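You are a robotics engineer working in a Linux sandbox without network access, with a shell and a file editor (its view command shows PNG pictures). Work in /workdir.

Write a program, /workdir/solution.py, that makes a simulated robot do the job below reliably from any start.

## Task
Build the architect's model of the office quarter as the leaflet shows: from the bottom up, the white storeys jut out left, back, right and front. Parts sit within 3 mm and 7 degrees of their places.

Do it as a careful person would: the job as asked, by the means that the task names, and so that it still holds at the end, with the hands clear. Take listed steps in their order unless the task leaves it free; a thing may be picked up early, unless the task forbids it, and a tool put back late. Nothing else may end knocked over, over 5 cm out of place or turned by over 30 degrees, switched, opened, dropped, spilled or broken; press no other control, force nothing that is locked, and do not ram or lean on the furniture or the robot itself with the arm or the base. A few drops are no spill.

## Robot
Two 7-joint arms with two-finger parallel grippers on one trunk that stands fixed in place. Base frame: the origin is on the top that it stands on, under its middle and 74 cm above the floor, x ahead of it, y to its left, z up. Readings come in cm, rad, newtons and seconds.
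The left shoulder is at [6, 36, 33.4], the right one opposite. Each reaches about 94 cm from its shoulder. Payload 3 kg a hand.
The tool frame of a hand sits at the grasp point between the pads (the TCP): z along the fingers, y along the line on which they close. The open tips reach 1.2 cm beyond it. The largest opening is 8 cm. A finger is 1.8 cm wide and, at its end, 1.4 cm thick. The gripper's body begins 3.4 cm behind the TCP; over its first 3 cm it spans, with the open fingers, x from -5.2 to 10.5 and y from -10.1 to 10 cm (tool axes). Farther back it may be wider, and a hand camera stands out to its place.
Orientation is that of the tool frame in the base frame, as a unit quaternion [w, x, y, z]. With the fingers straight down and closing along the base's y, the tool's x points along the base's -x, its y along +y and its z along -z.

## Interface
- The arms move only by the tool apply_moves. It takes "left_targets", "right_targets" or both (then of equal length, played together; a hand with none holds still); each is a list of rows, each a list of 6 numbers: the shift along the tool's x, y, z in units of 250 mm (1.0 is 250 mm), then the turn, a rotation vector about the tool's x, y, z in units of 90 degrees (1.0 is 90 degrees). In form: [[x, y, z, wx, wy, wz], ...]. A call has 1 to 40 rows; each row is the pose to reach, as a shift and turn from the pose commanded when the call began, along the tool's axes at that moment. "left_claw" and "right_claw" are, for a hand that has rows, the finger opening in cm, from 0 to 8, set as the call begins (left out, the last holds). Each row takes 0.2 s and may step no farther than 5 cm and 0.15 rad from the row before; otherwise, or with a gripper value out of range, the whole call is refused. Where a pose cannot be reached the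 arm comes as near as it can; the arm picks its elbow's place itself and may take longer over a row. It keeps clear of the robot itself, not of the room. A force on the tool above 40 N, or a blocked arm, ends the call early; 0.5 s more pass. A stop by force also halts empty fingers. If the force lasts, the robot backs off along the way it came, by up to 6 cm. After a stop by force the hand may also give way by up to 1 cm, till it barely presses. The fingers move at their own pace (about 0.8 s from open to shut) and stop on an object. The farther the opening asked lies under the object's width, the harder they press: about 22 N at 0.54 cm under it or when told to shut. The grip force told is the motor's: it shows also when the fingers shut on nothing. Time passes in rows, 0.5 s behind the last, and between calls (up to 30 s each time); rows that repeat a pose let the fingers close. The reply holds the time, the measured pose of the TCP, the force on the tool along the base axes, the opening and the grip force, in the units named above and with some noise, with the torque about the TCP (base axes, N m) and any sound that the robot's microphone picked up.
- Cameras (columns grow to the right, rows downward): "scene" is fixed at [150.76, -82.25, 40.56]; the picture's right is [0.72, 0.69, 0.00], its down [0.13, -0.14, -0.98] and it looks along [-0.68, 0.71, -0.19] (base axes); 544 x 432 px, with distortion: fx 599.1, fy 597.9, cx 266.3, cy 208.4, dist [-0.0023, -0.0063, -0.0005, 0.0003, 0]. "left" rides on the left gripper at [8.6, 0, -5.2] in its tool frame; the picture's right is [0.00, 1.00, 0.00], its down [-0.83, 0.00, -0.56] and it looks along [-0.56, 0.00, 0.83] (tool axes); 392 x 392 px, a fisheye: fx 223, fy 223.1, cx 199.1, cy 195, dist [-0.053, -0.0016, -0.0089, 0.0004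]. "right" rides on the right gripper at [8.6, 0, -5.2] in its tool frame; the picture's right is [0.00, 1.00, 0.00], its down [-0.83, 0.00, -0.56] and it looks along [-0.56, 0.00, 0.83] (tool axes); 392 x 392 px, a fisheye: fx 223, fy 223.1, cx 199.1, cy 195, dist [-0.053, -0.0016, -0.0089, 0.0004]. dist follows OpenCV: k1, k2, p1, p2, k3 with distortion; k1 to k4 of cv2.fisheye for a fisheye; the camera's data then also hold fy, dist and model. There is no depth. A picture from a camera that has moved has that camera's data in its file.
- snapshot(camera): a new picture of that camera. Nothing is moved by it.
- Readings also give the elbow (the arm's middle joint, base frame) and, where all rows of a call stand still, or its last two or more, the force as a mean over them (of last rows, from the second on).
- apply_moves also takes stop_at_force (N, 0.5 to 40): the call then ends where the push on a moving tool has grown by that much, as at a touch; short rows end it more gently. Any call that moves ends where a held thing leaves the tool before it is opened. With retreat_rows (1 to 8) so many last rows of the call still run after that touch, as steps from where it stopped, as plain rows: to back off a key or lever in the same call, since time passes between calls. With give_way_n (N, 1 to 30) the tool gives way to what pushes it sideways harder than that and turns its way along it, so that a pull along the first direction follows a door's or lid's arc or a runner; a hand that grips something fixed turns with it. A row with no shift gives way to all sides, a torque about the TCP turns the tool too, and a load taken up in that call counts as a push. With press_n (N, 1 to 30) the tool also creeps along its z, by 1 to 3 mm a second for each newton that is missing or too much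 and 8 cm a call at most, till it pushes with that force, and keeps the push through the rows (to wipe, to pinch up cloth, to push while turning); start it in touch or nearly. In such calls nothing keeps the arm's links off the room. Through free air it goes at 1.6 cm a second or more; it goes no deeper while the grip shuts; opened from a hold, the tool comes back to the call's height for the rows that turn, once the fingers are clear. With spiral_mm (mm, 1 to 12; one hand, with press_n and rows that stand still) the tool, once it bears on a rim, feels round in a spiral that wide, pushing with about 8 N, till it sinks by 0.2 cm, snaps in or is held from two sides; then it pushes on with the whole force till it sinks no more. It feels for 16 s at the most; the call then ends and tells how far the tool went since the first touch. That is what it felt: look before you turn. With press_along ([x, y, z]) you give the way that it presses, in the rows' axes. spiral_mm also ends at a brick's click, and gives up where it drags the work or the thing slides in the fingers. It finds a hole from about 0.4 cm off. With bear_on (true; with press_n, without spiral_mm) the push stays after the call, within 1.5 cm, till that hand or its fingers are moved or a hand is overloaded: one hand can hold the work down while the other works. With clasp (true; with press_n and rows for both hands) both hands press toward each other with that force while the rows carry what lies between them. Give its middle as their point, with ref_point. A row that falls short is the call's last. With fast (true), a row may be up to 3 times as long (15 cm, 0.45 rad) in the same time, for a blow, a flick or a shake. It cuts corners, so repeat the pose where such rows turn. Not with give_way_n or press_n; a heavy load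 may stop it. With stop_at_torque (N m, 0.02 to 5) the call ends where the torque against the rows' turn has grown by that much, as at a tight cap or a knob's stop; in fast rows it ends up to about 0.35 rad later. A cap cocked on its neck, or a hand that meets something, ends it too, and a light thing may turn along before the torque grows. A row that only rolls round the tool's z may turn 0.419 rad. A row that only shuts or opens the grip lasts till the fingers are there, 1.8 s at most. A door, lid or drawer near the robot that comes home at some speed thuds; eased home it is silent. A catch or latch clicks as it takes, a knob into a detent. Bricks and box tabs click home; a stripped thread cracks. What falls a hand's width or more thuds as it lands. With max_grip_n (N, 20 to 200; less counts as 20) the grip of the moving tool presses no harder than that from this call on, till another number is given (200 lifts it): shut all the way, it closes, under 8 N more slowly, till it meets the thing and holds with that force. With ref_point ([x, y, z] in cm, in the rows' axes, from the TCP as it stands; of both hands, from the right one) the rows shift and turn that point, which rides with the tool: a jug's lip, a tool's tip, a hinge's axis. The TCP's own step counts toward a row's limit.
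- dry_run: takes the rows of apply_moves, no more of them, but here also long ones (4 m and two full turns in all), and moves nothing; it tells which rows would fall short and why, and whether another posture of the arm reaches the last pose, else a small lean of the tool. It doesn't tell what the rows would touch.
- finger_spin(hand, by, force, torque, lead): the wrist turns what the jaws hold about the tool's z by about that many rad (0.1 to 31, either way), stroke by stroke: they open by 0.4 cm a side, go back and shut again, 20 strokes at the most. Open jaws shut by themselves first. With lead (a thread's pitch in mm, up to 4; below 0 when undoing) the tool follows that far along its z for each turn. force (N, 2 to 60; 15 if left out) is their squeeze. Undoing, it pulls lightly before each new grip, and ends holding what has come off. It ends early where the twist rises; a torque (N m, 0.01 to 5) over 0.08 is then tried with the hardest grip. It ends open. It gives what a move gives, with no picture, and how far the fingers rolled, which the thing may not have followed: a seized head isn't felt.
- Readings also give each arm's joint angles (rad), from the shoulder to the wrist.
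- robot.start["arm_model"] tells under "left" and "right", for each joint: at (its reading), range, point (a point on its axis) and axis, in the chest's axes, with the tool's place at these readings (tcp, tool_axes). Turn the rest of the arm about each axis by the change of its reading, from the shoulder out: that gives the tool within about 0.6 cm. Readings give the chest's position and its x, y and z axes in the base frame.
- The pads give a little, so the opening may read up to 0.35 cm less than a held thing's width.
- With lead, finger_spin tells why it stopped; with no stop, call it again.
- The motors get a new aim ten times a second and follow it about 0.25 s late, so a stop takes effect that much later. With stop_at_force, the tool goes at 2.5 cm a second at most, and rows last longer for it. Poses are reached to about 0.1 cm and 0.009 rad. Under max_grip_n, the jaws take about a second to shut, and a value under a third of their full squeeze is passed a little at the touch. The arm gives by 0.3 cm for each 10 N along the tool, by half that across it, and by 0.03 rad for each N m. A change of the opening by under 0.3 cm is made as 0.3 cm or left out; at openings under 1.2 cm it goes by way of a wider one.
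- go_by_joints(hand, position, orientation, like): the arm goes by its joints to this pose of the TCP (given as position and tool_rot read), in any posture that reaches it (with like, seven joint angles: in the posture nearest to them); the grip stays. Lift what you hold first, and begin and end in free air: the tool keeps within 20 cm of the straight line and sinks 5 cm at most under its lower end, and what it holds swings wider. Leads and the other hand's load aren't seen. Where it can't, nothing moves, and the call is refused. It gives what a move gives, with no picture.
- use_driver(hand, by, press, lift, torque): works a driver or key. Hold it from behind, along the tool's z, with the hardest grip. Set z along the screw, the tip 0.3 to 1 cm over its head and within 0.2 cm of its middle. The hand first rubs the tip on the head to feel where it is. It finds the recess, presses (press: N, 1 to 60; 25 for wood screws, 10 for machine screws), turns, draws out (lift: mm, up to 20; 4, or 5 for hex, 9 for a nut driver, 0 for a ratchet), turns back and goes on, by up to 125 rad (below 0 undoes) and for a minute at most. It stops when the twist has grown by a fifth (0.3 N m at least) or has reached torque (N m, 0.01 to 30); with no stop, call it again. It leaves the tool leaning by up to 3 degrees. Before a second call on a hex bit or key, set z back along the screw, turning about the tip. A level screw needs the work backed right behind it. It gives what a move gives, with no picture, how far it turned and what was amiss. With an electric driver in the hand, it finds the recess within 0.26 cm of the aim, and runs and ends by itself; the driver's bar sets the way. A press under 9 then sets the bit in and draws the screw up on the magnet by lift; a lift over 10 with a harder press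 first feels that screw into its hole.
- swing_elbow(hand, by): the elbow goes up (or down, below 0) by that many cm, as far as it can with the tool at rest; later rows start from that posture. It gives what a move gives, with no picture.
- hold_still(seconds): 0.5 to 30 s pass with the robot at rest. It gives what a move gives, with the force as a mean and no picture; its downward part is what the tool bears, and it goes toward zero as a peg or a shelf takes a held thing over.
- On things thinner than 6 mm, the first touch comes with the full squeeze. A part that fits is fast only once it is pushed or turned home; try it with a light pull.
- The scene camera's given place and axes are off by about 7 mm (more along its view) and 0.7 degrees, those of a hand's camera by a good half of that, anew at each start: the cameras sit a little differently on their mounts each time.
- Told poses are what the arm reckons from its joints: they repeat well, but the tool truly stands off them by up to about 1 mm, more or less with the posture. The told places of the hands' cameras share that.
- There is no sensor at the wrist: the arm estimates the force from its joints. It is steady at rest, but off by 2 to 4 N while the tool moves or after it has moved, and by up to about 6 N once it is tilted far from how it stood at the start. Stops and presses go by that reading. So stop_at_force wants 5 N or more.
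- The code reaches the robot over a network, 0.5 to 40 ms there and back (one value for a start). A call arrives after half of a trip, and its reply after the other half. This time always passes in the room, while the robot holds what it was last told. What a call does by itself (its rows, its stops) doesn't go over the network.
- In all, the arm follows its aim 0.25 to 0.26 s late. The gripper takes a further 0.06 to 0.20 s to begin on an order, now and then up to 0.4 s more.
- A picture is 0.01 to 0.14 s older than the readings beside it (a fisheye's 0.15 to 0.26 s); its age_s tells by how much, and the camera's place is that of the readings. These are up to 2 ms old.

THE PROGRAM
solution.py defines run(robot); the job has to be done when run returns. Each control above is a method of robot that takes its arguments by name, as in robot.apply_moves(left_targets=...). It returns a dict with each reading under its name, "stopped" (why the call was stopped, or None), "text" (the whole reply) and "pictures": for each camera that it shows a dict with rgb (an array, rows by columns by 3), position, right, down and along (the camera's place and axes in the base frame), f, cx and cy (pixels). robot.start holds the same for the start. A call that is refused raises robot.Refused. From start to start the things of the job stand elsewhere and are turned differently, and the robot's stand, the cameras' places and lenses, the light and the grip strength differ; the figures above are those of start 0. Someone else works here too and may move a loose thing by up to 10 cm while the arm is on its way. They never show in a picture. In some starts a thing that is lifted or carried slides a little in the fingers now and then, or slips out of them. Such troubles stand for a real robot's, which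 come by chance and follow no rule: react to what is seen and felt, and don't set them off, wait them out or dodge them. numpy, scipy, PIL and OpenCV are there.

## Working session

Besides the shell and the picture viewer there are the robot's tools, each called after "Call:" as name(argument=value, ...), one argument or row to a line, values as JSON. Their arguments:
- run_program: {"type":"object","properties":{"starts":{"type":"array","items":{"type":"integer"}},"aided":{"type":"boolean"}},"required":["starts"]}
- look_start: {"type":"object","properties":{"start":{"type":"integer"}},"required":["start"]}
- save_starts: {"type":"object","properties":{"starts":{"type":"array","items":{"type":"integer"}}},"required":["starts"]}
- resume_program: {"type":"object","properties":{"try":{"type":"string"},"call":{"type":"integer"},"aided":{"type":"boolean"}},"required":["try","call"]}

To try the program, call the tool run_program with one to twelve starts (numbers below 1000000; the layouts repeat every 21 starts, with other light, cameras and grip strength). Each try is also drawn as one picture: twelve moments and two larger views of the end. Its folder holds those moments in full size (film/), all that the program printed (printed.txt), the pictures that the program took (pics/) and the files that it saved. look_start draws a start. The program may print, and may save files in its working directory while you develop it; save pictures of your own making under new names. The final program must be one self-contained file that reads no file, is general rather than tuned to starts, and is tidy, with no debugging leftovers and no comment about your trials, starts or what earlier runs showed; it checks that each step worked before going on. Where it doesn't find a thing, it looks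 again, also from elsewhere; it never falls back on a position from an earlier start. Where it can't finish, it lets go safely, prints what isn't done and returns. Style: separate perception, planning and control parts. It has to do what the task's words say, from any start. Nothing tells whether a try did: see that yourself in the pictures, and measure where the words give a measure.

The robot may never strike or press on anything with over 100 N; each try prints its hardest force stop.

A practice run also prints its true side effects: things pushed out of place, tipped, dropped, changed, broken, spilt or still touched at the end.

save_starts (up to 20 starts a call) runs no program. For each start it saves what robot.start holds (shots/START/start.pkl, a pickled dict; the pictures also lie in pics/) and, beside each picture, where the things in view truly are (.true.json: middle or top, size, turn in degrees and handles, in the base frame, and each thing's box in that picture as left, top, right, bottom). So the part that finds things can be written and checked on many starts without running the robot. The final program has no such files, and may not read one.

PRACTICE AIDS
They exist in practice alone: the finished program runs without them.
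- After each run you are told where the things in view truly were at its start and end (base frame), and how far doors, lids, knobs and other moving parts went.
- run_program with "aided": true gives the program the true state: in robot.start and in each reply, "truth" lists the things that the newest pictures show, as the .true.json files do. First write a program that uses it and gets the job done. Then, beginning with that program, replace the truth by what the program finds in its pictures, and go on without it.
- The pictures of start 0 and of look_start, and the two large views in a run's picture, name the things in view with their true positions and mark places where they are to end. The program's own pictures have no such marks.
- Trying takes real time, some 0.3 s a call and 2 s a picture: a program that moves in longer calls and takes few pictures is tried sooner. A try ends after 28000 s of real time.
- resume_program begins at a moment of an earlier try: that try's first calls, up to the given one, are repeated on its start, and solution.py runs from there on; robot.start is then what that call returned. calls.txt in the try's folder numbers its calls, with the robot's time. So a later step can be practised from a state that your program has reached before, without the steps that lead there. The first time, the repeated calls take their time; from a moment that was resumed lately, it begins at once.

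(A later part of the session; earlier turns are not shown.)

```bash
cd /workdir; grep -n "dome" runs/029_start1051/log.txt | cut -c1-200 | head -30; cat src/6_job.py
```

```text
15:[308 c65 p28] find dome 1.2s 
151:[694 c190 p64] ==== step 4 dome
152:[695 c190 p64] PLAN dome cost 2.1 seats True 0.5s
155:[697 c192 p65]   track dome score 0.45 (was 0.56) seen 37 moved [ 0.    0.04 -0.01  0.11 -0.01 -0.17] 
162:[710 c197 p65] TROUBLE the dome slipped out of the fingers [70.08 10.67  9.17]
169:[728 c206 p69] find dome 1.3s
170:[730 c206 p69] find dome 1.4s
173:[746 c214 p72] LOOKED [70.08 10.67  9.17] 4s missing ['dome']
174:[746 c214 p72] ==== step 4 dome
190:[786 c245 p87] find dome 0.8s
191:[788 c245 p87] find dome 1.2s
193:[801 c252 p90] ==== step 4 dome
209:[840 c283 p105] find dome 1.0s
210:[841 c283 p105] find dome 1.6s
212:[856 c290 p108] ==== step 4 dome
228:[894 c321 p123] find dome 1.3s
229:[896 c321 p123] find dome 1.5s
231:[910 c328 p126] ==== step 4 dome
372:[1215 c456 p160] find dome 0.4s
375:[1216 c456 p160] find dome 0.2s
377:[1228 c463 p163] LOOKED [58.78 38.14  5.65] 2s missing ['dome'] 
753:[1833 c795 p255] ==== step 4 dome
756:[1872 c827 p270] find dome 0.6s
757:[1873 c827 p270] find dome 1.1s
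760:[1885 c834 p273] ==== step 4 dome
763:[1928 c866 p288] find dome 1.2s
764:[1930 c866 p288] find dome 2.1s
767:[1942 c873 p291] ==== step 4 dome
770:[1977 c904 p306] find dome 0.9s
771:[1979 c904 p306] find dome 1.4s
# ======================================================================================
# The job
# ======================================================================================

WORK_MIDDLE = (52.0, 10.0)
OVERVIEW_HEIGHT = 42.0
PLACE_TOLERANCE, CROWN_TOLERANCE, TURN_TOLERANCE = 0.3, 0.21, 7.0
ROUNDS, TRIES_PER_STEP, SEARCHES_PER_STEP, TRIES_PER_MOVE = 2, 12, 3, 4


def ring(radius, count):
    return [rotation[:2, 0] * radius for rotation in yaws(360 / count, 180 / count, 360)]


def seating_attempts(shape):
    """The offsets at which a part is tried on its seat in turn, and whether the hand then feels round in a spiral.

    Blocks come to the spiral late, as it may drag the plinth along.
    """
    straight, spiral = [((0, 0), False)], [((0, 0), True)]
    near, wide, wider = ([(offset, False) for offset in ring(*size)] for size in ((0.11, 4), (0.2, 6), (0.4, 8)))
    if shape is TREE:
        return straight + 2 * spiral + straight + wide + wider
    if shape is SPIRE:
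        return 4 * straight + wide + wider
    return 2 * straight + near + 2 * spiral + wide


class Scout:
    """Takes the hands about and keeps the picture of the world up to date."""

    def __init__(self, robot):
        self.driver, self.world = Driver(robot), World()
        self.arms = self.driver.arms
        self.planner = Planner(self.world, self.arms)

    def go(self, arm, goal, opening=None, alone=True):
        """Takes a hand to a tool pose; if it works alone, the other arm is parked first."""
        if alone:
            self.park(self.planner.other(arm))
        widest = None if opening is None else max(opening, arm.opening)
        tools = None if arm.sag > 0.8 and not arm.load else self.planner.route(arm, goal, widest)
        if tools is None:
            self.park(arm, sag=0.05)
            tools = self.planner.route(arm, goal, widest)
        if tools is None:
            raise NoWay(f"the {arm.side} hand has no clear way")
        self.driver.travel(arm, tools, opening)

    def park(self, arm, sag=0.3):
        """Takes a hand out of the way, and raises its elbow if that has sunk by more than a sag."""
        if not arm.is_parked:
            tools = self.planner.route(arm, arm.parking)
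            if tools is None:
                self.unwind(arm)
                tools = self.planner.route(arm, arm.parking)
            if tools is None:
                raise NoWay(f"the {arm.side} hand has no clear way back")
            self.driver.travel(arm, tools)
        if arm.sag > sag:
            self.driver.raise_elbow(arm)

    def unwind(self, arm):
        """Rises into free air and takes up the usual posture there."""
        tools = self.planner.way_up(arm)
        if tools is not None:
            self.driver.travel(arm, tools)
            self.driver.raise_elbow(arm)

    def look(self, target, offset, arms=None, yaw=None):
        """A list with a view of a target from an offset, or from higher up; empty if no arm gets there."""
        arms = arms or [arm for arm in self.arms if arm.load is None]
        for rise in (0, 4, 9, 15):
            for arm, tool in self.planner.viewpoints(arms, target + offset + rise * EZ, target, yaw)[:2]:
                with contextlib.suppress(NoWay):
                    self.go(arm, tool, 8.0)
                    return [self.driver.picture(arm)]
        return []

    def look_around(self, target, distance, height, count=4, start=45):
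        return [view for rotation in yaws(360 / count, start, start + 359)
                for view in self.look(target, rotation @ (distance, 0, height))]

    def find_layout(self):
        for arm in self.arms:
            rise = max(0, arm.parking[2, 3] + 2 - arm.tool[2, 3])
            self.driver.travel(arm, leg(arm.tool, raised(arm.tool, rise)), 8.0)
        for shift in ((0, 0), (-8, 0), (0, -14), (0, 14)):
            middle = np.add(WORK_MIDDLE, shift)
            views = [view for arm in self.arms
                     for view in self.look(np.array([middle[0] + 5, middle[1] + 10 * arm.outward, 0]),
                                           (-9, 0, OVERVIEW_HEIGHT), [arm], 0)]
            if views and self.world.find_layout(views, middle):
                return views
        raise Trouble("the plinth, the board and the leaflet were not found")

    def survey_views(self, arm, shift=0.0):
        """Pictures of the arm's side of the board, from close above."""
        rows = enumerate((-32, -16, 0, 16, 32))
        spots = [(x + shift, y, BOARD_TOP) for row, x in rows for y in (11, -3, -16)[::(-1) ** row]]
        spots = transform(self.world.board.frame, spots)
        ours = [spot for spot in spots if (spot[1] > self.world.board.centre[1] - 8) == (arm.outward > 0)]
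        ours.sort(key=lambda spot: round(arm.outward * (spot[1] - self.world.board.centre[1]) / 16))
        return [view for spot in ours for view in self.look(spot, (-4.5, 0, 22), [arm], 0)]

    def board_space(self, top=5.0):
        return transform(self.world.board.frame, block_of_points((0, 0), (48, 26), top))

    def survey(self):
        """Finds the layout, learns how the cameras sit and finds the parts."""
        overviews, close, views = self.find_layout(), [], []
        for arm in self.arms[::-1]:
            for yaw in (80, 0, -90, -170):
                yaw *= arm.outward
                close += self.look(self.world.plinth.centre, turn(EZ, yaw) @ (-8, 0, 22), [arm], yaw)
            views += self.survey_views(arm)
        self.world.calibrate(overviews + close)
        self.world.track_layout(overviews + views)
        self.search(views + close, self.board_space())

    def missing(self):
        return self.world.missing([arm.load.thing for arm in self.arms if arm.load])

    def search(self, views, points):
        """Looks for the missing parts at the points; where a find is not beyond doubt, it looks again from near by."""
        world, search = self.world, Search(self.world, views, points)
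        for shape, count in self.missing().items():
            found = search.find(shape, count)
            sure = [result for result in found if beyond_doubt(shape, result)][:count]
            world.loose += [Thing(shape, result.frame, result.score) for result in sure]
            self.look_closer(shape, [result.frame for result in found if not beyond_doubt(shape, result)],
                             count - len(sure))

    def look_closer(self, shape, frames, count):
        """Looks from near by at some poses where a part may be, and takes in the best finds, up to a count."""
        world, unlikely = self.world, []
        for frame in frames[:count + 3]:
            centre = transform(frame, shape.anchor)
            if count == 0 or world.leaflet.body.distances(centre[None])[0] < 1.0:
                continue
            views, solids = self.look_around(centre, 10, 13, 3), world.solids()
            best = world.credit(shape, best_of([settle(shape, frame, views, solids),
                                                examine(shape, centre, views, solids)]))
            if best.score > LIKELY:
                world.loose.append(Thing(shape, best.frame, best.score))
                count -= 1
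            elif best.score > DOUBTFUL:
                unlikely.append(best)
        for result in sorted(unlikely, key=lambda result: -result.score):
            if count and plausibility(shape, result.frame, world.solids()) > 0.5:
                world.loose.append(Thing(shape, result.frame, result.score))
                count -= 1

    def look_again(self, spot):
        """Brings up to date what is known about the surroundings of a spot."""
        target = np.array([*spot[:2], BOARD_TOP])
        with self.planner.wary_of(spot):
            self.review(self.look_around(target, 9, 21), block_of_points(target, 16, 6))

    def look_everywhere(self, attempt):
        views = [view for arm in self.arms for view in self.survey_views(arm, (7, -7, 0)[attempt % 3])]
        self.review(views, self.board_space(5.0 + 5 * (attempt > 0)))

    def review(self, views, points):
        world = self.world
        over_plinth = [view for view in views if np.linalg.norm((view.eye - world.plinth.centre)[:2]) < 20]
        if over_plinth and not world.track_plinth(over_plinth):
            self.refind_plinth()
        world.track_loose(views)
        if over_plinth:
            self.search_seats(views)
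        self.search(views, points)
        if over_plinth and self.missing():
            self.search_plinth(views, points)

    def search_seats(self, views):
        """Looks for missing parts where other searches do not reach: in the holes of open steps and on the stacks."""
        world = self.world
        for index in world.open_steps():
            shape, thing = STEPS[index].shape, Thing(STEPS[index].shape, world.aim(index))
            if index in world.seated or world.loose_at(shape, thing.centre) or shape not in self.missing():
                continue
            sunk = shape in SINKING and world.track(thing, views)
            perched = STEPS[index].carrier is not None and examine(shape, thing.centre, views, world.solids())
            for result, least in ((sunk, DOUBTFUL), (perched, LIKELY)):
                if result and world.credit(shape, result).score > least:
                    world.loose.append(Thing(shape, result.frame, result.score))
                    break

    def search_plinth(self, views, points):
        """Looks for missing parts on the plinth, where they stand out less, and at the next seats."""
        world = self.world
        points = points[world.plinth.body.distances(points * (1, 1, 0), 2.0) < 2.0]
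        if len(points):
            self.search(views, points)
        for shape in self.missing():
            seats = [world.aim(index)
                     for index in world.open_steps() if STEPS[index].shape is shape and index not in world.seated]
            self.look_closer(shape, seats[:1], 1)

    def refind_plinth(self):
        if not self.world.find_plinth(self.look_around(self.world.plinth.centre, 10, 34, 3)):
            raise Trouble("the plinth is not where it was")


class Handler(Scout):
    """Picks parts up, passes them from hand to hand and sets them down."""

    @contextlib.contextmanager
    def trying(self, stance):
        """Makes the planner shy of a stance in which something goes wrong."""
        try:
            yield
        except Trouble as trouble:
            if not isinstance(trouble, Moved):
                self.planner.note_failure(stance)
            raise

    def withdraw(self, arm):
        self.driver.travel(arm, leg(arm.commanded, backed(arm.commanded, STAND_OFF), stride=2.0))

    def take(self, thing, stance, check):
        """Brings a hand from its stand-off to a part and closes it. The check refits the part on the way."""
        arm, grasp, name, views = stance.arm, stance.grasp, thing.shape.name, []
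        for distance in (3.0, 0.0) if thing.shape.is_peg else (0.0,):
            views.append(self.driver.picture(arm))
            check(thing, stance, views)
            goal = thing.frame @ grasp.hold
            self.driver.glide(arm, backed(goal, (goal[:3, 3] - arm.tool[:3, 3]) @ goal[:3, 2]))
            self.driver.feel(arm, backed(goal, distance), 0.5)
            if np.linalg.norm(backed(goal, distance)[:3, 3] - arm.tool[:3, 3]) > 0.3:
                self.withdraw(arm)
                raise Missed(f"the hand met something on its way to the {name}", thing.centre)
        offset = transform(inverse(goal), arm.tool[:3, 3]) * (1, 0, 1)
        if not self.driver.close_on(arm, grasp.width):
            self.driver.release(arm, stance.opening)
            self.withdraw(arm)
            raise Missed(f"the fingers did not close on the {name}", thing.centre)
        grasp = Grasp(thing.shape, grasp.hold @ pose(offset), grasp.width)
        return Load(thing, grasp, grasp)

    def check_room(self, obstacles, thing, stance):
        tool = thing.frame @ stance.grasp.hold
        if min(obstacles.gap(hand_body(stance.opening), backed(tool, distance)) for distance in (0, 1, 2, 4)) < -0.3:
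            raise Trouble(f"there is no room for the hand at the {thing.shape.name}")

    def check_lying(self, thing, stance, views):
        gone = self.world.track_loose(views, thing)
        if gone:
            raise Moved(f"the {gone[0].shape.name} is not where it was", gone[0].centre)
        marked = turned_by_marks(thing.shape, thing.frame, views, self.world.solids(thing))
        if not np.allclose(marked, thing.frame):
            thing.move_to(marked)
            raise Moved(f"the {thing.shape.name} lies the other way round")
        self.check_room(self.planner.obstacles([thing]), thing, stance)

    def check_offered(self, thing, stance, views):
        giver = self.planner.other(stance.arm)
        hand = giver.load.grasp.hand.placed(giver.tool)
        result = fit(thing.shape, thing.frame, views, hand.solids, belief(0.15, 2), expected=giver.load_frame)
        if result.score > DOUBTFUL:
            thing.move_to(result.frame)
        self.check_room(hand, thing, stance)

    def pick(self, thing, stance):
        arm = stance.arm
        thing.move_to(stance.frame)
        self.go(arm, backed(stance.frame @ stance.grasp.hold, STAND_OFF), stance.opening)
        try:
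            arm.load = self.take(thing, stance, self.check_lying)
        except Missed:
            self.world.forget(thing)
            raise
        self.world.loose.remove(thing)
        thing.taken_at = thing.frame
        self.driver.travel(arm, leg(arm.commanded, raised(arm.commanded, 3.5), stride=1.2))

    def measure_load(self, arm, view, height_known=False):
        """Refits how the load sits in the fingers."""
< truncated lines 310-492 >
...Turns the held tree about its hole till it stands straight, and lets it settle between loose fingers."""
        for _ in range(2):
            if 0.04 < np.linalg.norm(self.off_aim(arm, index)[:2]) < 0.7:
                self.driver.glide(arm, self.world.righting(index, arm.load_frame) @ arm.tool, 0.2)
        self.driver.release(arm, arm.load.grasp.width + 0.25)

    def leave_seated(self, arm, index, opening):
        """Lets go without any push on the part, and checks that it sits right."""
        world, thing, aim = self.world, arm.load.thing, self.world.aim(index)
        frame = aim if thing.shape.is_peg else raised(arm.load_frame, aim[2, 3] - arm.load_frame[2, 3])
        self.driver.relieve(arm, 0.12 * thing.shape.is_peg)
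        if thing.shape is TREE:
            self.set_upright(arm, index)
        self.driver.release(arm, opening)
        thing.move_to(frame)
        world.seated[index] = thing
        self.withdraw(arm)
        view = self.driver.picture(arm)
        if not (world.track_plinth([view]) and self.plainly_in_place(index, [view], 0.75)):
            self.inspect(index)

    def check_seated(self, thing, stance, views):
        self.world.track_plinth(views[-1:])
        result = self.world.track(thing, views)
        if result.score <= DOUBTFUL:
            raise Missed(f"the {thing.shape.name} is not seen at its place", thing.centre)
        thing.move_to(result.frame)
        self.check_room(self.planner.obstacles([thing]), thing, stance)

    def straighten(self, index):
        """Takes a tree that leans in its hole by the crown and sets it upright, without pulling it out."""
        world, stance = self.world, self.planner.plan_straightening(index)
        if stance is None:
            world.loose.append(world.unseat(index))
            raise Trouble("the leaning tree cannot be set upright, so it has to be planted anew")
        arm, thing = stance.arm, world.seated[index]
        with self.trying(stance):
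            thing.move_to(stance.frame)
            self.go(arm, backed(stance.frame @ stance.grasp.hold, STAND_OFF), stance.opening)
            arm.load = self.take(thing, stance, self.check_seated)
            world.unseat(index)
            self.measure_crown(arm, index, self.sight_tree(arm))
            self.leave_seated(arm, index, stance.opening)

    def seat(self, index, stance):
        """Lowers the load onto its stud or into its hole and lets go, unless that has to be planned anew."""
        arm, step, world = stance.arm, STEPS[index], self.world
        variant, on_rim = inverse(world.aim(index)) @ stance.frame, False

        def tool_at(height, offset=(0, 0)):
            return shifted(world.aim(index), (*offset, height)) @ variant @ arm.load.grasp.hold

        self.go(arm, tool_at(step.depth + HIGH_HOVER))
        self.measure_load(arm, self.driver.picture(arm))
        self.come_down(arm, tool_at(step.depth + HOVER))
        for attempt, (offset, feeling_round) in enumerate(seating_attempts(step.shape)):
            if not self.sight_seat(arm, index, on_rim):
                return
            obstacles = self.planner.obstacles()
            openings = (approach(obstacles, tool_at(0), stance.grasp.width, least)[1] for least in (-0.05, -0.3))
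            opening = next(filter(None, openings), None)
            if opening is None:
                return
            above = max(step.depth + 0.3, arm.load_frame[2, 3] - world.aim(index)[2, 3] - 0.4)
            self.driver.feel(arm, tool_at(above, offset), 0.4)
            height = self.lower(arm, index, tool_at(-0.3, offset), feeling_round)
            if height < 0.25 and self.is_home(arm, index):
                self.leave_seated(arm, index, opening)
                return
            on_rim = step.shape.is_peg and abs(height - step.depth) < 0.05
            self.driver.relieve(arm, max(step.depth - height, 0) + 0.5)
            if height > step.depth + 0.5 and attempt > 0:
                break
        raise Trouble(f"the {step.name} would not go home", world.aim(index)[:3, 3])

    def refit(self, index, views):
        """Refits a seated part in the views. Tells whether they show it."""
        thing = self.world.seated[index]
        result = self.world.track(thing, views)
        if result.score > DOUBTFUL:
            thing.move_to(result.frame)
        return result.score > DOUBTFUL

    def in_place(self, index, frame, margin):
        """Whether a pose is at a step's place, within a share of the tolerance. A tree's lean is told by its crown."""
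        distance, angle = self.world.misfit(index, frame)
        if STEPS[index].shape is TREE:
            return distance < margin * CROWN_TOLERANCE and angle < max(margin, 1) * TURN_TOLERANCE
        return distance < margin * PLACE_TOLERANCE and angle < margin * TURN_TOLERANCE

    def plainly_in_place(self, index, views, margin):
        """Whether views from afar leave no doubt about a seated part. They show only half of a tree's lean."""
        thing = self.world.seated[index]
        return self.refit(index, views) and self.in_place(index, thing.frame, 0.55 if thing.shape is TREE else margin)

    def may_stay(self, index):
        """Whether a seated part that was measured from near by sits well enough. Trees in the open must do better."""
        thing = self.world.seated[index]
        if thing.shape is not TREE:
            return self.in_place(index, thing.frame, 0.9)
        if not any(other.shape is STOREY for other in self.world.seated.values()):
            return self.in_place(index, thing.frame, 0.7)
        return self.in_place(index, thing.frame, 0.9) or (self.in_place(index, thing.frame, 1.2)
                                                          and bool(self.planner.hemming_in(index)))

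    def inspect(self, index, change=np.eye(4)):
        """Looks at the top part of a stack from several sides. If it is amiss, it counts as leaning or as loose again.

        The change is how the part above has been moved.
        """
        world, thing = self.world, self.world.seated[index]
        views = self.look_around(thing.centre, 12, 11, 3)
        if not world.track_plinth(views):
            self.refind_plinth()
        world.leaning.discard(index)
        seen = self.refit(index, views)
        if len(views) < 2 or seen and self.may_stay(index):
            return
        if seen and thing.shape is TREE and self.in_place(index, thing.frame, 3):
            print(f"{STEPS[index].name}: it leans in its hole.")
            world.leaning.add(index)
            return
        solids = world.solids(thing)
        right = fit(thing.shape, world.place(index), views, solids, belief(0.08, 1.5))
        other = locate_near(thing.shape, [thing.frame, change @ thing.frame], views, solids)
        least = DOUBTFUL / 2 if thing.shape is SPIRE else DOUBTFUL
        if self.in_place(index, right.frame, 1) and right.score > max(least, 0.9 * other.score):
            thing.move_to(right.frame)
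            return
        print(f"{STEPS[index].name}: it does not sit right.")
        world.loose.append(world.unseat(index))
        if other.score > DOUBTFUL:
            change = other.frame @ inverse(thing.frame)
            thing.move_to(other.frame)
        if STEPS[index].carrier is not None:
            self.inspect(STEPS[index].carrier, change)
        if other.score <= DOUBTFUL:
            self.look_again(thing.centre)

    def carry_out(self, index, plan):
        with self.trying(plan.pick):
            self.pick(plan.thing, plan.pick)
        if not plan.seats:
            with self.trying(plan.drop):
                self.put_down(plan.drop)
            return
        for _ in range(4):
            with contextlib.suppress(NoWay), self.trying(plan.drop):
                if plan.meeting:
                    self.hand_over(*plan.meeting)
                self.seat(index, plan.drop)
            if not any(arm.load for arm in self.arms):
                return
            holder = next(arm for arm in self.arms if arm.load)
            plan = self.planner.plan_seating(index, [plan.thing], held=holder.holding)
            if plan is None:
                break
        raise Trouble(f"the {STEPS[index].name} cannot be seated as it is held")

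    def look_for(self, shape, attempt):
        """Looks anew at the known parts of a kind and, failing those, over the whole table."""
        known = [thing for thing in self.world.loose if thing.shape is shape]
        for thing in known:
            self.world.loose.remove(thing)
            self.look_again(thing.centre)
        if attempt or not known:
            self.look_everywhere(attempt)

    def check_model(self):
        """Looks at the whole model from all sides, and more closely at each stack whose top seems amiss."""
        world = self.world
        views = self.look_around(world.plinth.centre + 5 * EZ, 19, 20)
        if not world.track_plinth(views):
            self.refind_plinth()
        for index in world.stack_tops():
            best = best_views(views, world.seated[index].centre + EZ, [], 4) or views
            if not self.plainly_in_place(index, best, 0.9) or index in world.leaning:
                self.inspect(index)

    def next_step(self):
        """The first step that is not done, has its carrier and has not been given up; else None."""
        return next((index for index in self.world.open_steps()
                     if self.tries[index] < TRIES_PER_STEP and self.searches[index] <= SEARCHES_PER_STEP), None)

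    def take_down(self, steps, shunned):
        """Moves the parts of seated steps to free spots, far from shunned points."""
        for index in steps:
            if index in self.world.seated:
                print(f"{STEPS[index].name}: it is in the way and comes off for a while.")
                thing = self.world.unseat(index)
                self.world.loose.append(thing)
                self.move_away(thing, shunned)

    def move_away(self, thing, shunned):
        """Moves a loose part to a free spot, after taking down as much of the model as shuts it in."""
        shape, spot, shunned = thing.shape, thing.centre, [*shunned, thing.centre]
        for _ in range(TRIES_PER_MOVE):
            hindrances = self.planner.shutting_in(thing)
            if hindrances:
                self.take_down(hindrances, shunned)
            elif plan := self.planner.plan_set_down(thing, shunned=shunned):
                with self.mending(f"Moving the {shape.name}"):
                    self.carry_out(None, plan)
            thing = self.world.loose_at(shape, spot)
            if thing is None:
                return
        raise Trouble(f"the {shape.name} could not be moved away")

    def dig_out(self, index):
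        """Frees a step's part, or one in its way: by a slide, from its neighbours or from the model round it.

        Tells whether there was a way to.
        """
        planner = self.planner
        own = [thing for thing in self.world.loose if thing.shape is STEPS[index].shape]
        needed = planner.uppermost(planner.on_seat(index) + own)
        neighbours, spots = planner.neighbours(needed), [thing.centre for thing in needed]
        for thing in needed if self.tries[index] <= TRIES_PER_STEP // 2 else ():
            if drag := planner.plan_drag(thing):
                print(f"{STEPS[index].name}: no hand gets at the {thing.shape.name}, so it is slid aside.")
                self.drag(drag)
                return True
        for thing in neighbours:
            if plan := planner.plan_set_down(thing, shunned=spots):
                self.carry_out(None, plan)
                return True
        for thing in needed + neighbours:
            if hindrances := planner.shutting_in(thing):
                self.take_down(hindrances, spots)
                if thing := self.world.loose_at(thing.shape, thing.centre):
                    self.move_away(thing, spots)
                return True
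        return False

    def try_step(self, index):
        self.tries[index] += 1
        self.take_down(self.planner.hemming_in(index), [self.world.place(index)[:3, 3]])
        if index in self.world.leaning:
            self.straighten(index)
            return
        plan = self.planner.plan_step(index)
        stuck = self.tries[index] == TRIES_PER_STEP // 2 if plan else self.searches[index] > 0
        if stuck and self.dig_out(index):
            return
        if plan:
            self.carry_out(index, plan)
            return
        self.searches[index] += 1
        if self.searches[index] <= SEARCHES_PER_STEP:
            self.look_for(STEPS[index].shape, self.searches[index] - 1)

    def clear_surroundings(self):
        """Moves newly found parts away that could not be taken once the model stands next to them."""
        for thing in list(self.world.loose):
            if thing in self.world.loose and thing not in self.vetted:
                self.vetted.add(thing)
                with self.mending(f"Moving the {thing.shape.name}"):
                    if plan := self.planner.plan_rescue(thing):
                        self.carry_out(None, plan)

    def ends_trees(self, index):
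        """Whether a step was the last tree to be planted or straightened, with a step of another kind to come."""
        following = self.next_step()
        return STEPS[index].shape is TREE and following is not None and STEPS[following].shape is not TREE

    def work_through(self):
        """Does the steps in order. The model is checked when it may have been shaken, after the trees and last."""
        checked = False
        while (index := self.next_step()) is not None or not checked:
            checked = self.check_due or index is None
            if checked:
                with self.mending("Checking"):
                    self.check_model()
                self.check_due = False
                continue
            self.clear_surroundings()
            with self.mending(STEPS[index].name):
                self.try_step(index)
                self.check_due |= self.ends_trees(index)

    def build(self):
        """Surveys the table and does the steps; those that had to be given up get a second round."""
        self.survey()
        for _ in range(ROUNDS):
            if self.world.undone():
                self.tries, self.searches = Counter(), Counter()
                self.work_through()

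    def finish(self):
        """Leaves the hands empty and clear of the model."""
        self.recover(Trouble("the job ends"))
        for arm in self.arms:
            self.park(arm)


def run(robot):
    builder = Builder(robot)
    for phase in (builder.build, builder.finish):
        try:
            phase()
        except Trouble as trouble:
            print(f"Stopped: {trouble}.")
    undone = [STEPS[index].name for index in builder.world.undone()]
    print("Not done: " + ", ".join(undone) + "." if undone else "The model is built.")
```

```bash
cd /workdir; sed -n 305,495p src/6_job.py
```

```text
        """Leaves the load at a free spot."""
        arm, thing = stance.arm, stance.arm.load.thing
        self.go(arm, raised(stance.frame, 3) @ arm.load.grasp.hold)
        self.measure_load(arm, self.driver.picture(arm))
        self.driver.glide(arm, raised(stance.frame, 2.5) @ arm.load.grasp.hold)
        self.driver.feel(arm, raised(stance.frame, -0.3) @ arm.load.grasp.hold, 0.3)
        self.leave_loose(arm, stance.opening)
        if self.world.track_loose([self.driver.picture(arm)], thing):
            raise Moved(f"the {thing.shape.name} did not stay where it was put", thing.centre)

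    def drag(self, plan):
        """Slides a part under the fingertips, and looks where it has come to lie."""
        thing, arm, before = plan.thing, plan.arm, plan.thing.centre
        self.go(arm, raised(plan.tool, STAND_OFF), DRAG_OPENING)
        if self.world.track_loose([self.driver.picture(arm)], thing):
            raise Moved(f"the {thing.shape.name} is not where it was", before)
        tool = shifted(plan.tool, thing.centre - before)
        self.driver.glide(arm, raised(tool, 1.0))
        if self.driver.feel(arm, raised(tool, -DRAG_SINK), 0.2):
            self.driver.wipe(arm, plan.shift)
        self.driver.relieve(arm, 0.3)
        self.driver.glide(arm, raised(arm.commanded, STAND_OFF))
        self.world.loose.remove(thing)
        self.look_again(thing.centre + plan.shift / 2)

    def empty_hands(self):
        """Sets down whatever a hand holds; where no free spot can be reached, it is lowered where it is."""
        for arm in self.arms:
            if arm.load:
                thing = arm.load.thing
                plan = (self.planner.plan_set_down(thing, arm.holding)
                        or self.planner.plan_set_down(thing, arm.holding, least=-0.6))
                if plan:
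                    with self.trying(plan.drop):
                        self.put_down(plan.drop)
                    continue
                self.driver.feel(arm, raised(arm.tool, -arm.load_frame[2, 3]), 0.5)
                self.leave_loose(arm, arm.opening + 1.0)
                raise Trouble(f"the {thing.shape.name} had to be left where it was", thing.centre)

    def recover(self, trouble):
        """Empties the hands and looks where things went wrong."""
        spots = [trouble.spot]
        for _ in range(4):
            try:
                self.empty_hands()
                while spots:
                    spot = spots.pop()
                    if spot is not None:
                        self.look_again(spot)
                return
            except Trouble as further:
                print(f"While recovering: {further}.")
                spots.append(further.spot)


class Builder(Handler):
    """Builds the model step by step, checking each."""

    def __init__(self, robot):
        super().__init__(robot)
        self.tries, self.searches = Counter(), Counter()
        self.check_due, self.vetted = False, set()

    @contextlib.contextmanager
    def mending(self, task):
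        """Reports a trouble and recovers from it. One near the model calls for a check of that."""
        try:
            yield
        except Trouble as trouble:
            print(f"{task}: {trouble}.")
            self.recover(trouble)
            self.check_due |= trouble.spot is not None and self.world.near_model(trouble.spot)

    def come_down(self, arm, goal):
        """Brings a load to a tool pose close by, and stays off anything that it touches sooner than thought."""
        tools = self.planner.route(arm, goal)
        if tools is None:
            raise NoWay(f"the {arm.side} hand has no clear way down")
        if self.driver.play(arm, tools + [goal] * 2, stop_at_force=TOUCH_FORCE):
            self.driver.relieve(arm, HOVER)

    def sight_seat(self, arm, index, height_known):
        """Measures the load, the plinth and the carrier in one picture. False if the plinth has been moved."""
        world, view = self.world, self.driver.picture(arm)
        self.measure_load(arm, view, height_known)
        hiding = arm.load.thing.body.solids
        if not world.track_plinth([view], hiding):
            self.park(arm)
            self.refind_plinth()
            return False
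        if STEPS[index].carrier is not None:
            carrier = world.seated[STEPS[index].carrier]
            result = world.track(carrier, [view], hiding, 0.1)
            if result.score <= DOUBTFUL:
                result = best_of([result, world.track(carrier, [view], hiding, 0.2)])
            if result.score > DOUBTFUL and self.in_place(STEPS[index].carrier, result.frame, 1.5):
                carrier.move_to(result.frame)
            elif result.score < DOUBTFUL / 2 and result.seen > 25:
                raise Trouble(f"the {carrier.shape.name} is not seen at its place", carrier.centre)
        return True

    def lower(self, arm, index, goal, feeling_round):
        """Lowers the load to a touch, and presses it on where it may slide home. Returns how high it stays."""
        step = STEPS[index]

        def height():
            return arm.load_frame[2, 3] - self.world.aim(index)[2, 3]

        self.driver.feel(arm, goal, 0.15)
        if step.shape.is_peg and -0.22 < height() - step.depth < 0.8:
            arm.hold_at(raised(arm.load_frame, step.depth - height()))
        if feeling_round and height() > 0.4 * step.depth:
            self.check_due = True
            self.driver.feel_round(arm, TOUCH_FORCE)
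        if step.shape is not SPIRE and 0.15 < height() < step.depth - 0.3 * step.shape.is_peg:
            self.driver.feel(arm, raised(arm.tool, -height() - 0.7), 0.1, PRESS_FORCE)
        if step.shape.is_peg and 0 < height() < 0.45 * step.depth:
            arm.hold_at(raised(arm.load_frame, -height()))
        return height()

    def off_aim(self, arm, index):
        """The shift from the load's anchor to where that belongs."""
        anchor = STEPS[index].shape.anchor
        return transform(self.world.aim(index), anchor) - transform(arm.load_frame, anchor)

    def sight_tree(self, arm):
        """A picture of a held tree in its hole, in which the plinth has been refitted."""
        view = self.driver.picture(arm)
        self.world.track_plinth([view], TREE.body.placed(arm.load_frame).solids)
        return view

    def measure_crown(self, arm, index, view):
        """Refits a held tree that is known to stand on the bottom of its hole."""
        arm.hold_at(raised(arm.load_frame, self.off_aim(arm, index)[2]))
        self.measure_load(arm, view, height_known=True)

    def is_home(self, arm, index):
        """Whether a load that went down all the way is on its seat, and did not just slide in the fingers.

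        For a tree a picture has to bear that out, if it shows the trunk.
        """
        if STEPS[index].shape is not TREE:
            off = self.off_aim(arm, index)
            return np.linalg.norm(off[:2]) < 0.6 and off[2] < 0.5
        view = self.sight_tree(arm)
        trunk = self.world.aim(index)[:3, 3] + np.outer(TREE_DEPTH + np.array([0.3, 0.6, 0.9]), EZ)
        if view.sees(trunk, self.world.solids()).sum() >= 2:
            self.measure_load(arm, view)
            if np.linalg.norm(self.off_aim(arm, index)) > 0.48 or degrees_between(arm.load_frame[:3, 2], EZ) > 16:
                return False
        elif self.off_aim(arm, index)[2] > 0.8:
            return False
        self.measure_crown(arm, index, view)
        return True

    def set_upright(self, arm, index):
        """Turns the held tree about its hole till it stands straight, and lets it settle between loose fingers."""
        for _ in range(2):
            if 0.04 < np.linalg.norm(self.off_aim(arm, index)[:2]) < 0.7:
                self.driver.glide(arm, self.world.righting(index, arm.load_frame) @ arm.tool, 0.2)
        self.driver.release(arm, arm.load.grasp.width + 0.25)

    def leave_seated(self, arm, index, opening):
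        """Lets go without any push on the part, and checks that it sits right."""
        world, thing, aim = self.world, arm.load.thing, self.world.aim(index)
        frame = aim if thing.shape.is_peg else raised(arm.load_frame, aim[2, 3] - arm.load_frame[2, 3])
        self.driver.relieve(arm, 0.12 * thing.shape.is_peg)
        if thing.shape is TREE:
            self.set_upright(arm, index)
        self.driver.release(arm, opening)
        thing.move_to(frame)
        world.seated[index] = thing
        self.withdraw(arm)
        view = self.driver.picture(arm)
        if not (world.track_plinth([view]) and self.plainly_in_place(index, [view], 0.75)):
            self.inspect(index)

    def check_seated(self, thing, stance, views):
        self.world.track_plinth(views[-1:])
        result = self.world.track(thing, views)
        if result.score <= DOUBTFUL:
            raise Missed(f"the {thing.shape.name} is not seen at its place", thing.centre)
        thing.move_to(result.frame)
        self.check_room(self.planner.obstacles([thing]), thing, stance)

    def straighten(self, index):
        """Takes a tree that leans in its hole by the crown and sets it upright, without pulling it out."""
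        world, stance = self.world, self.planner.plan_straightening(index)
        if stance is None:
            world.loose.append(world.unseat(index))
```

```bash
cd /workdir; sed -n 148,175p runs/029_start1051/log.txt | cut -c1-240; sed -n 188,202p runs/029_start1051/calls.txt | cut -c1-330; cat src/5_control.py
```

```text
[694 c190 p64]   plinth True 0.51 seen 265 [48.97 12.85  1.02] lean 0.0 yaw 89.7
[694 c190 p64]   track round hall score 0.35 (was 0.59) seen 64 moved [ 0.08  0.09  0.01  0.1  -0.25  0.11] 
[694 c190 p64]   confirm round hall True [0.07 0.31]
[694 c190 p64] ==== step 4 dome
[695 c190 p64] PLAN dome cost 2.1 seats True 0.5s
      pick left c1.7 tcp [70.81 10.36  2.25] lean 14 yaw -25 w5.0 o6.8 hold [-0.    0.    1.48]
      drop left c0.4 tcp [54.51 20.62  6.5 ] lean 0 yaw -15 w5.0 o6.8 hold [-0.    0.    1.48]
[697 c192 p65]   track dome score 0.45 (was 0.56) seen 37 moved [ 0.    0.04 -0.01  0.11 -0.01 -0.17] 
[698 c192 p65]   track tree score 0.41 (was 0.35) seen 47 moved [-0.46  0.37  0.    0.15 -0.25 -2.02] 
[698 c192 p65]   track lobby block score 0.46 (was 0.55) seen 79 moved [-0.05 -0.09  0.    0.35 -0.02 -0.11] 
[698 c192 p65]   track spire score 0.39 (was 0.48) seen 51 moved [-0.12 -0.07  0.    0.08 -0.39  0.02] 
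[701 c194 p65]   feel False left to go [-0.04 -0.05 -0.  ] F [-0.6 -0.5  0.9] 
[705 c195 p65]   closed True 4.8 21.0
[710 c197 p65]    stopped: stopped in row 4 (left hand): the held thing left the tool;  .. ow 4 (left hand): the held thing left the tool; the commanded pose is now the measured one
[710 c197 p65] TROUBLE the dome slipped out of the fingers [70.08 10.67  9.17]
[725 c206 p69]   plinth True 0.48 seen 386 [48.96 12.95  1.02] lean 0.0 yaw 89.7
[725 c206 p69]   track tree score 0.53 (was 0.49) seen 60 moved [-0.04  0.13  0.01 -0.85 -0.38  0.11] 
[725 c206 p69]   track tree score 0.42 (was 0.42) seen 116 moved [ 0.07  0.13  0.01 -0.08  0.72  1.11] 
[726 c206 p69]   track tree score 0.41 (was 0.35) seen 136 moved [ 0.   -0.    0.01 -0.05  0.07  0.38] 
[726 c206 p69]   track lobby block score 0.45 (was 0.55) seen 145 moved [-0.04  0.    0.03 -0.37 -0.12 -0.13] 
[726 c206 p69]   track spire score 0.36 (was 0.48) seen 104 moved [-0.11 -0.01  0.02 -0.11  0.52 -0.  ] 
[728 c206 p69] find dome 1.3s
[730 c206 p69] find dome 1.4s
[736 c208 p69]   elbow left [-0.32 -0.23  0.01  2.4   0.    0.97 -1.88]
[746 c214 p72] look_closer
[746 c214 p72] LOOKED [70.08 10.67  9.17] 4s missing ['dome']
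[746 c214 p72] ==== step 4 dome
[746 c214 p72] PLAN none 0.0s
188 468.4 s apply_moves
189 470.5 s apply_moves
190 470.5 s snapshot
191 474.1 s apply_moves
192 474.2 s snapshot
193 475.4 s apply_moves
194 479.2 s apply_moves
195 481.0 s apply_moves
196 483.2 s apply_moves
197 484.7 s apply_moves
198 489.3 s apply_moves
199 489.4 s snapshot
200 492.8 s apply_moves
201 492.8 s snapshot
202 497.2 s apply_moves
# ======================================================================================
# Control
# ======================================================================================

TOUCH_FORCE, PRESS_FORCE = 8.0, 20.0
SQUEEZE = 1.0
GIVE_PER_NEWTON = 0.03


class Trouble(Exception):
    """Something did not go as planned. The spot, if there is one, is where to look again."""

    def __init__(self, text, spot=None):
        super().__init__(text)
        self.spot = spot


class Moved(Trouble):
    """A thing is not where it was."""


class Missed(Trouble):
    """A hand did not get hold of a part."""


class NoWay(Trouble):
    """A hand has no clear way to its goal."""


class Driver:
    """Moves the arms and keeps their readings."""

    def __init__(self, robot):
        self.robot = robot
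        start = robot.start
        chest = pose(start["chest position"], np.array(start["chest axes"]).T)
        self.arms = [Arm(side, start["arm_model"][side], chest) for side in ("left", "right")]
        self.read(start)
        for arm in self.arms:
            arm.commanded = arm.tool

    def read(self, reply):
        for arm in self.arms:
            rotation = Rotation.from_quat(np.roll(reply[f"{arm.side}_tool_rot"], -1)).as_matrix()
            arm.tool = pose(reply[f"{arm.side}_position"], rotation)
            arm.joints = np.array(reply[f"{arm.side}_joint angles"])
            arm.opening, arm.squeeze = reply[f"{arm.side}_opening"], reply[f"{arm.side}_grasp_force"]
            arm.bearing = reply[f"{arm.side}_ft_force"][2]

    def picture(self, arm):
        return View(self.robot.snapshot(camera=arm.side)["pictures"][arm.side], arm.camera, arm.tool, arm.opening)

    @staticmethod
    def grips(arm, width):
        return arm.squeeze > 5 and max(width - 0.6, 0.08) < arm.opening < width + 0.4

    def check_loads(self):
        for arm in self.arms:
            if arm.load and not self.grips(arm, arm.load.grasp.width):
                name, spot, arm.load = arm.load.thing.shape.name, arm.load_frame[:3, 3], None
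                raise Trouble(f"the {name} slipped out of the fingers", spot)

    def command(self, name, **arguments):
        """Makes a call and takes in its readings. Returns why it was stopped, or None."""
        try:
            reply = getattr(self.robot, name)(**arguments)
        except self.robot.Refused as refusal:
            raise Trouble(f"a move was refused: {refusal}") from refusal
        self.read(reply)
        return reply["stopped"]

    def play(self, arm, tools, opening=None, **options):
        """Runs through tool poses, in as few calls as may be. Returns why it was stopped, or None.

        Rows count from the pose last commanded, which is reckoned from both the rows and the readings.
        """
        if opening is not None:
            options[f"{arm.side}_claw"] = float(np.clip(opening, 0, 8))
        while tools:
            steps = inverse(arm.commanded) @ np.array(tools[:40])
            spins = Rotation.from_matrix(steps[:, :3, :3]).as_rotvec()
            count = np.argmax(np.r_[np.linalg.norm(spins, axis=1) > 2.6, True])
            rows = np.c_[steps[:, :3, 3] / 25, spins / (np.pi / 2)][:count].round(7)
            stopped = self.command("apply_moves", **{f"{arm.side}_targets": rows.tolist()}, **options)
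            short = twist_between(arm.tool, tools[count - 1])
            arm.commanded = arm.tool if stopped else twisted(arm.tool, 0.65 * short, arm.tool[:3, 3])
            if not stopped and (np.linalg.norm(short[:3]) > 0.8 or np.linalg.norm(short[3:]) > 0.05):
                stopped = "the arm fell short"
                arm.commanded = tools[count - 1] if arm.bearing > TOUCH_FORCE else arm.tool
            self.check_loads()
            if stopped:
                return stopped
            tools = tools[count:]
        return None

    def travel(self, arm, tools, opening=None):
        """Follows tool poses through free air and comes to rest."""
        stopped = self.play(arm, tools + (tools[-1:] or [arm.tool]) * 2, opening)
        if stopped:
            raise Trouble(f"the {arm.side} arm did not get through: {stopped}", arm.tool[:3, 3])

    @staticmethod
    def line(start, goal, stride):
        twist = twist_between(start, goal)
        count = int(np.ceil(max(np.linalg.norm(twist[:3]) / stride, np.linalg.norm(twist[3:]) / 0.05, 1)))
        return [twisted(start, twist * (row + 1) / count, start[:3, 3]) for row in range(count)]

    def glide(self, arm, goal, stride=1.0):
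        """Goes straight and slowly to a tool pose, where nothing is expected in the way."""
        self.travel(arm, self.line(arm.commanded, goal, stride))

    def feel(self, arm, goal, stride, force=TOUCH_FORCE):
        """Goes straight towards a tool pose. Tells whether a touch ended that."""
        return bool(self.play(arm, self.line(arm.commanded, goal, stride) + [goal] * 2, stop_at_force=force))

    def feel_round(self, arm, force):
        """Presses straight down and feels round in a spiral for a hole."""
        self.play(arm, [arm.commanded] * 2, press_n=force, spiral_mm=4, press_along=(-EZ @ arm.tool[:3, :3]).tolist())

    def wipe(self, arm, shift):
        """Moves the fingertips level by a shift while they bear on what they touch, unless that sticks."""
        start = raised(arm.commanded, -GIVE_PER_NEWTON * max(TOUCH_FORCE - arm.bearing, 0))
        self.play(arm, [start] * 3)
        self.feel(arm, shifted(start, shift), 0.5, PRESS_FORCE)

    def relieve(self, arm, lift=0.0):
        """Raises the hand till it no longer bears on its load, and by a lift more."""
        rise = np.clip(GIVE_PER_NEWTON * arm.bearing, 0, 0.8) + lift
        if rise > 0.1:
            goal = raised(arm.commanded, rise)
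            self.play(arm, self.line(arm.commanded, goal, 0.2) + [goal] * 2)
            arm.commanded = arm.tool

    def raise_elbow(self, arm):
        """Takes up the posture with the elbow on top, at the same tool pose."""
        orientation = np.roll(Rotation.from_matrix(arm.tool[:3, :3]).as_quat(), 1)
        with contextlib.suppress(Trouble):
            self.command("go_by_joints", hand=arm.side, position=arm.tool[:3, 3].tolist(),
                         orientation=orientation.tolist(),
                         like=arm.postures(arm.tool[None])[0][0].tolist())
        arm.commanded = arm.tool
        self.check_loads()

    def set_opening(self, arm, opening):
        self.play(arm, [arm.commanded] * 2, opening)

    def close_on(self, arm, width):
        """Closes the fingers on a thing of a width. Tells whether they hold it."""
        self.set_opening(arm, width - SQUEEZE)
        if not self.grips(arm, width):
            self.command("hold_still", seconds=1.0)
        return self.grips(arm, width)

    def release(self, arm, opening):
        arm.load = None
        self.set_opening(arm, opening)
        if arm.opening < opening - 0.3:
            self.command("hold_still", seconds=1.0)
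```

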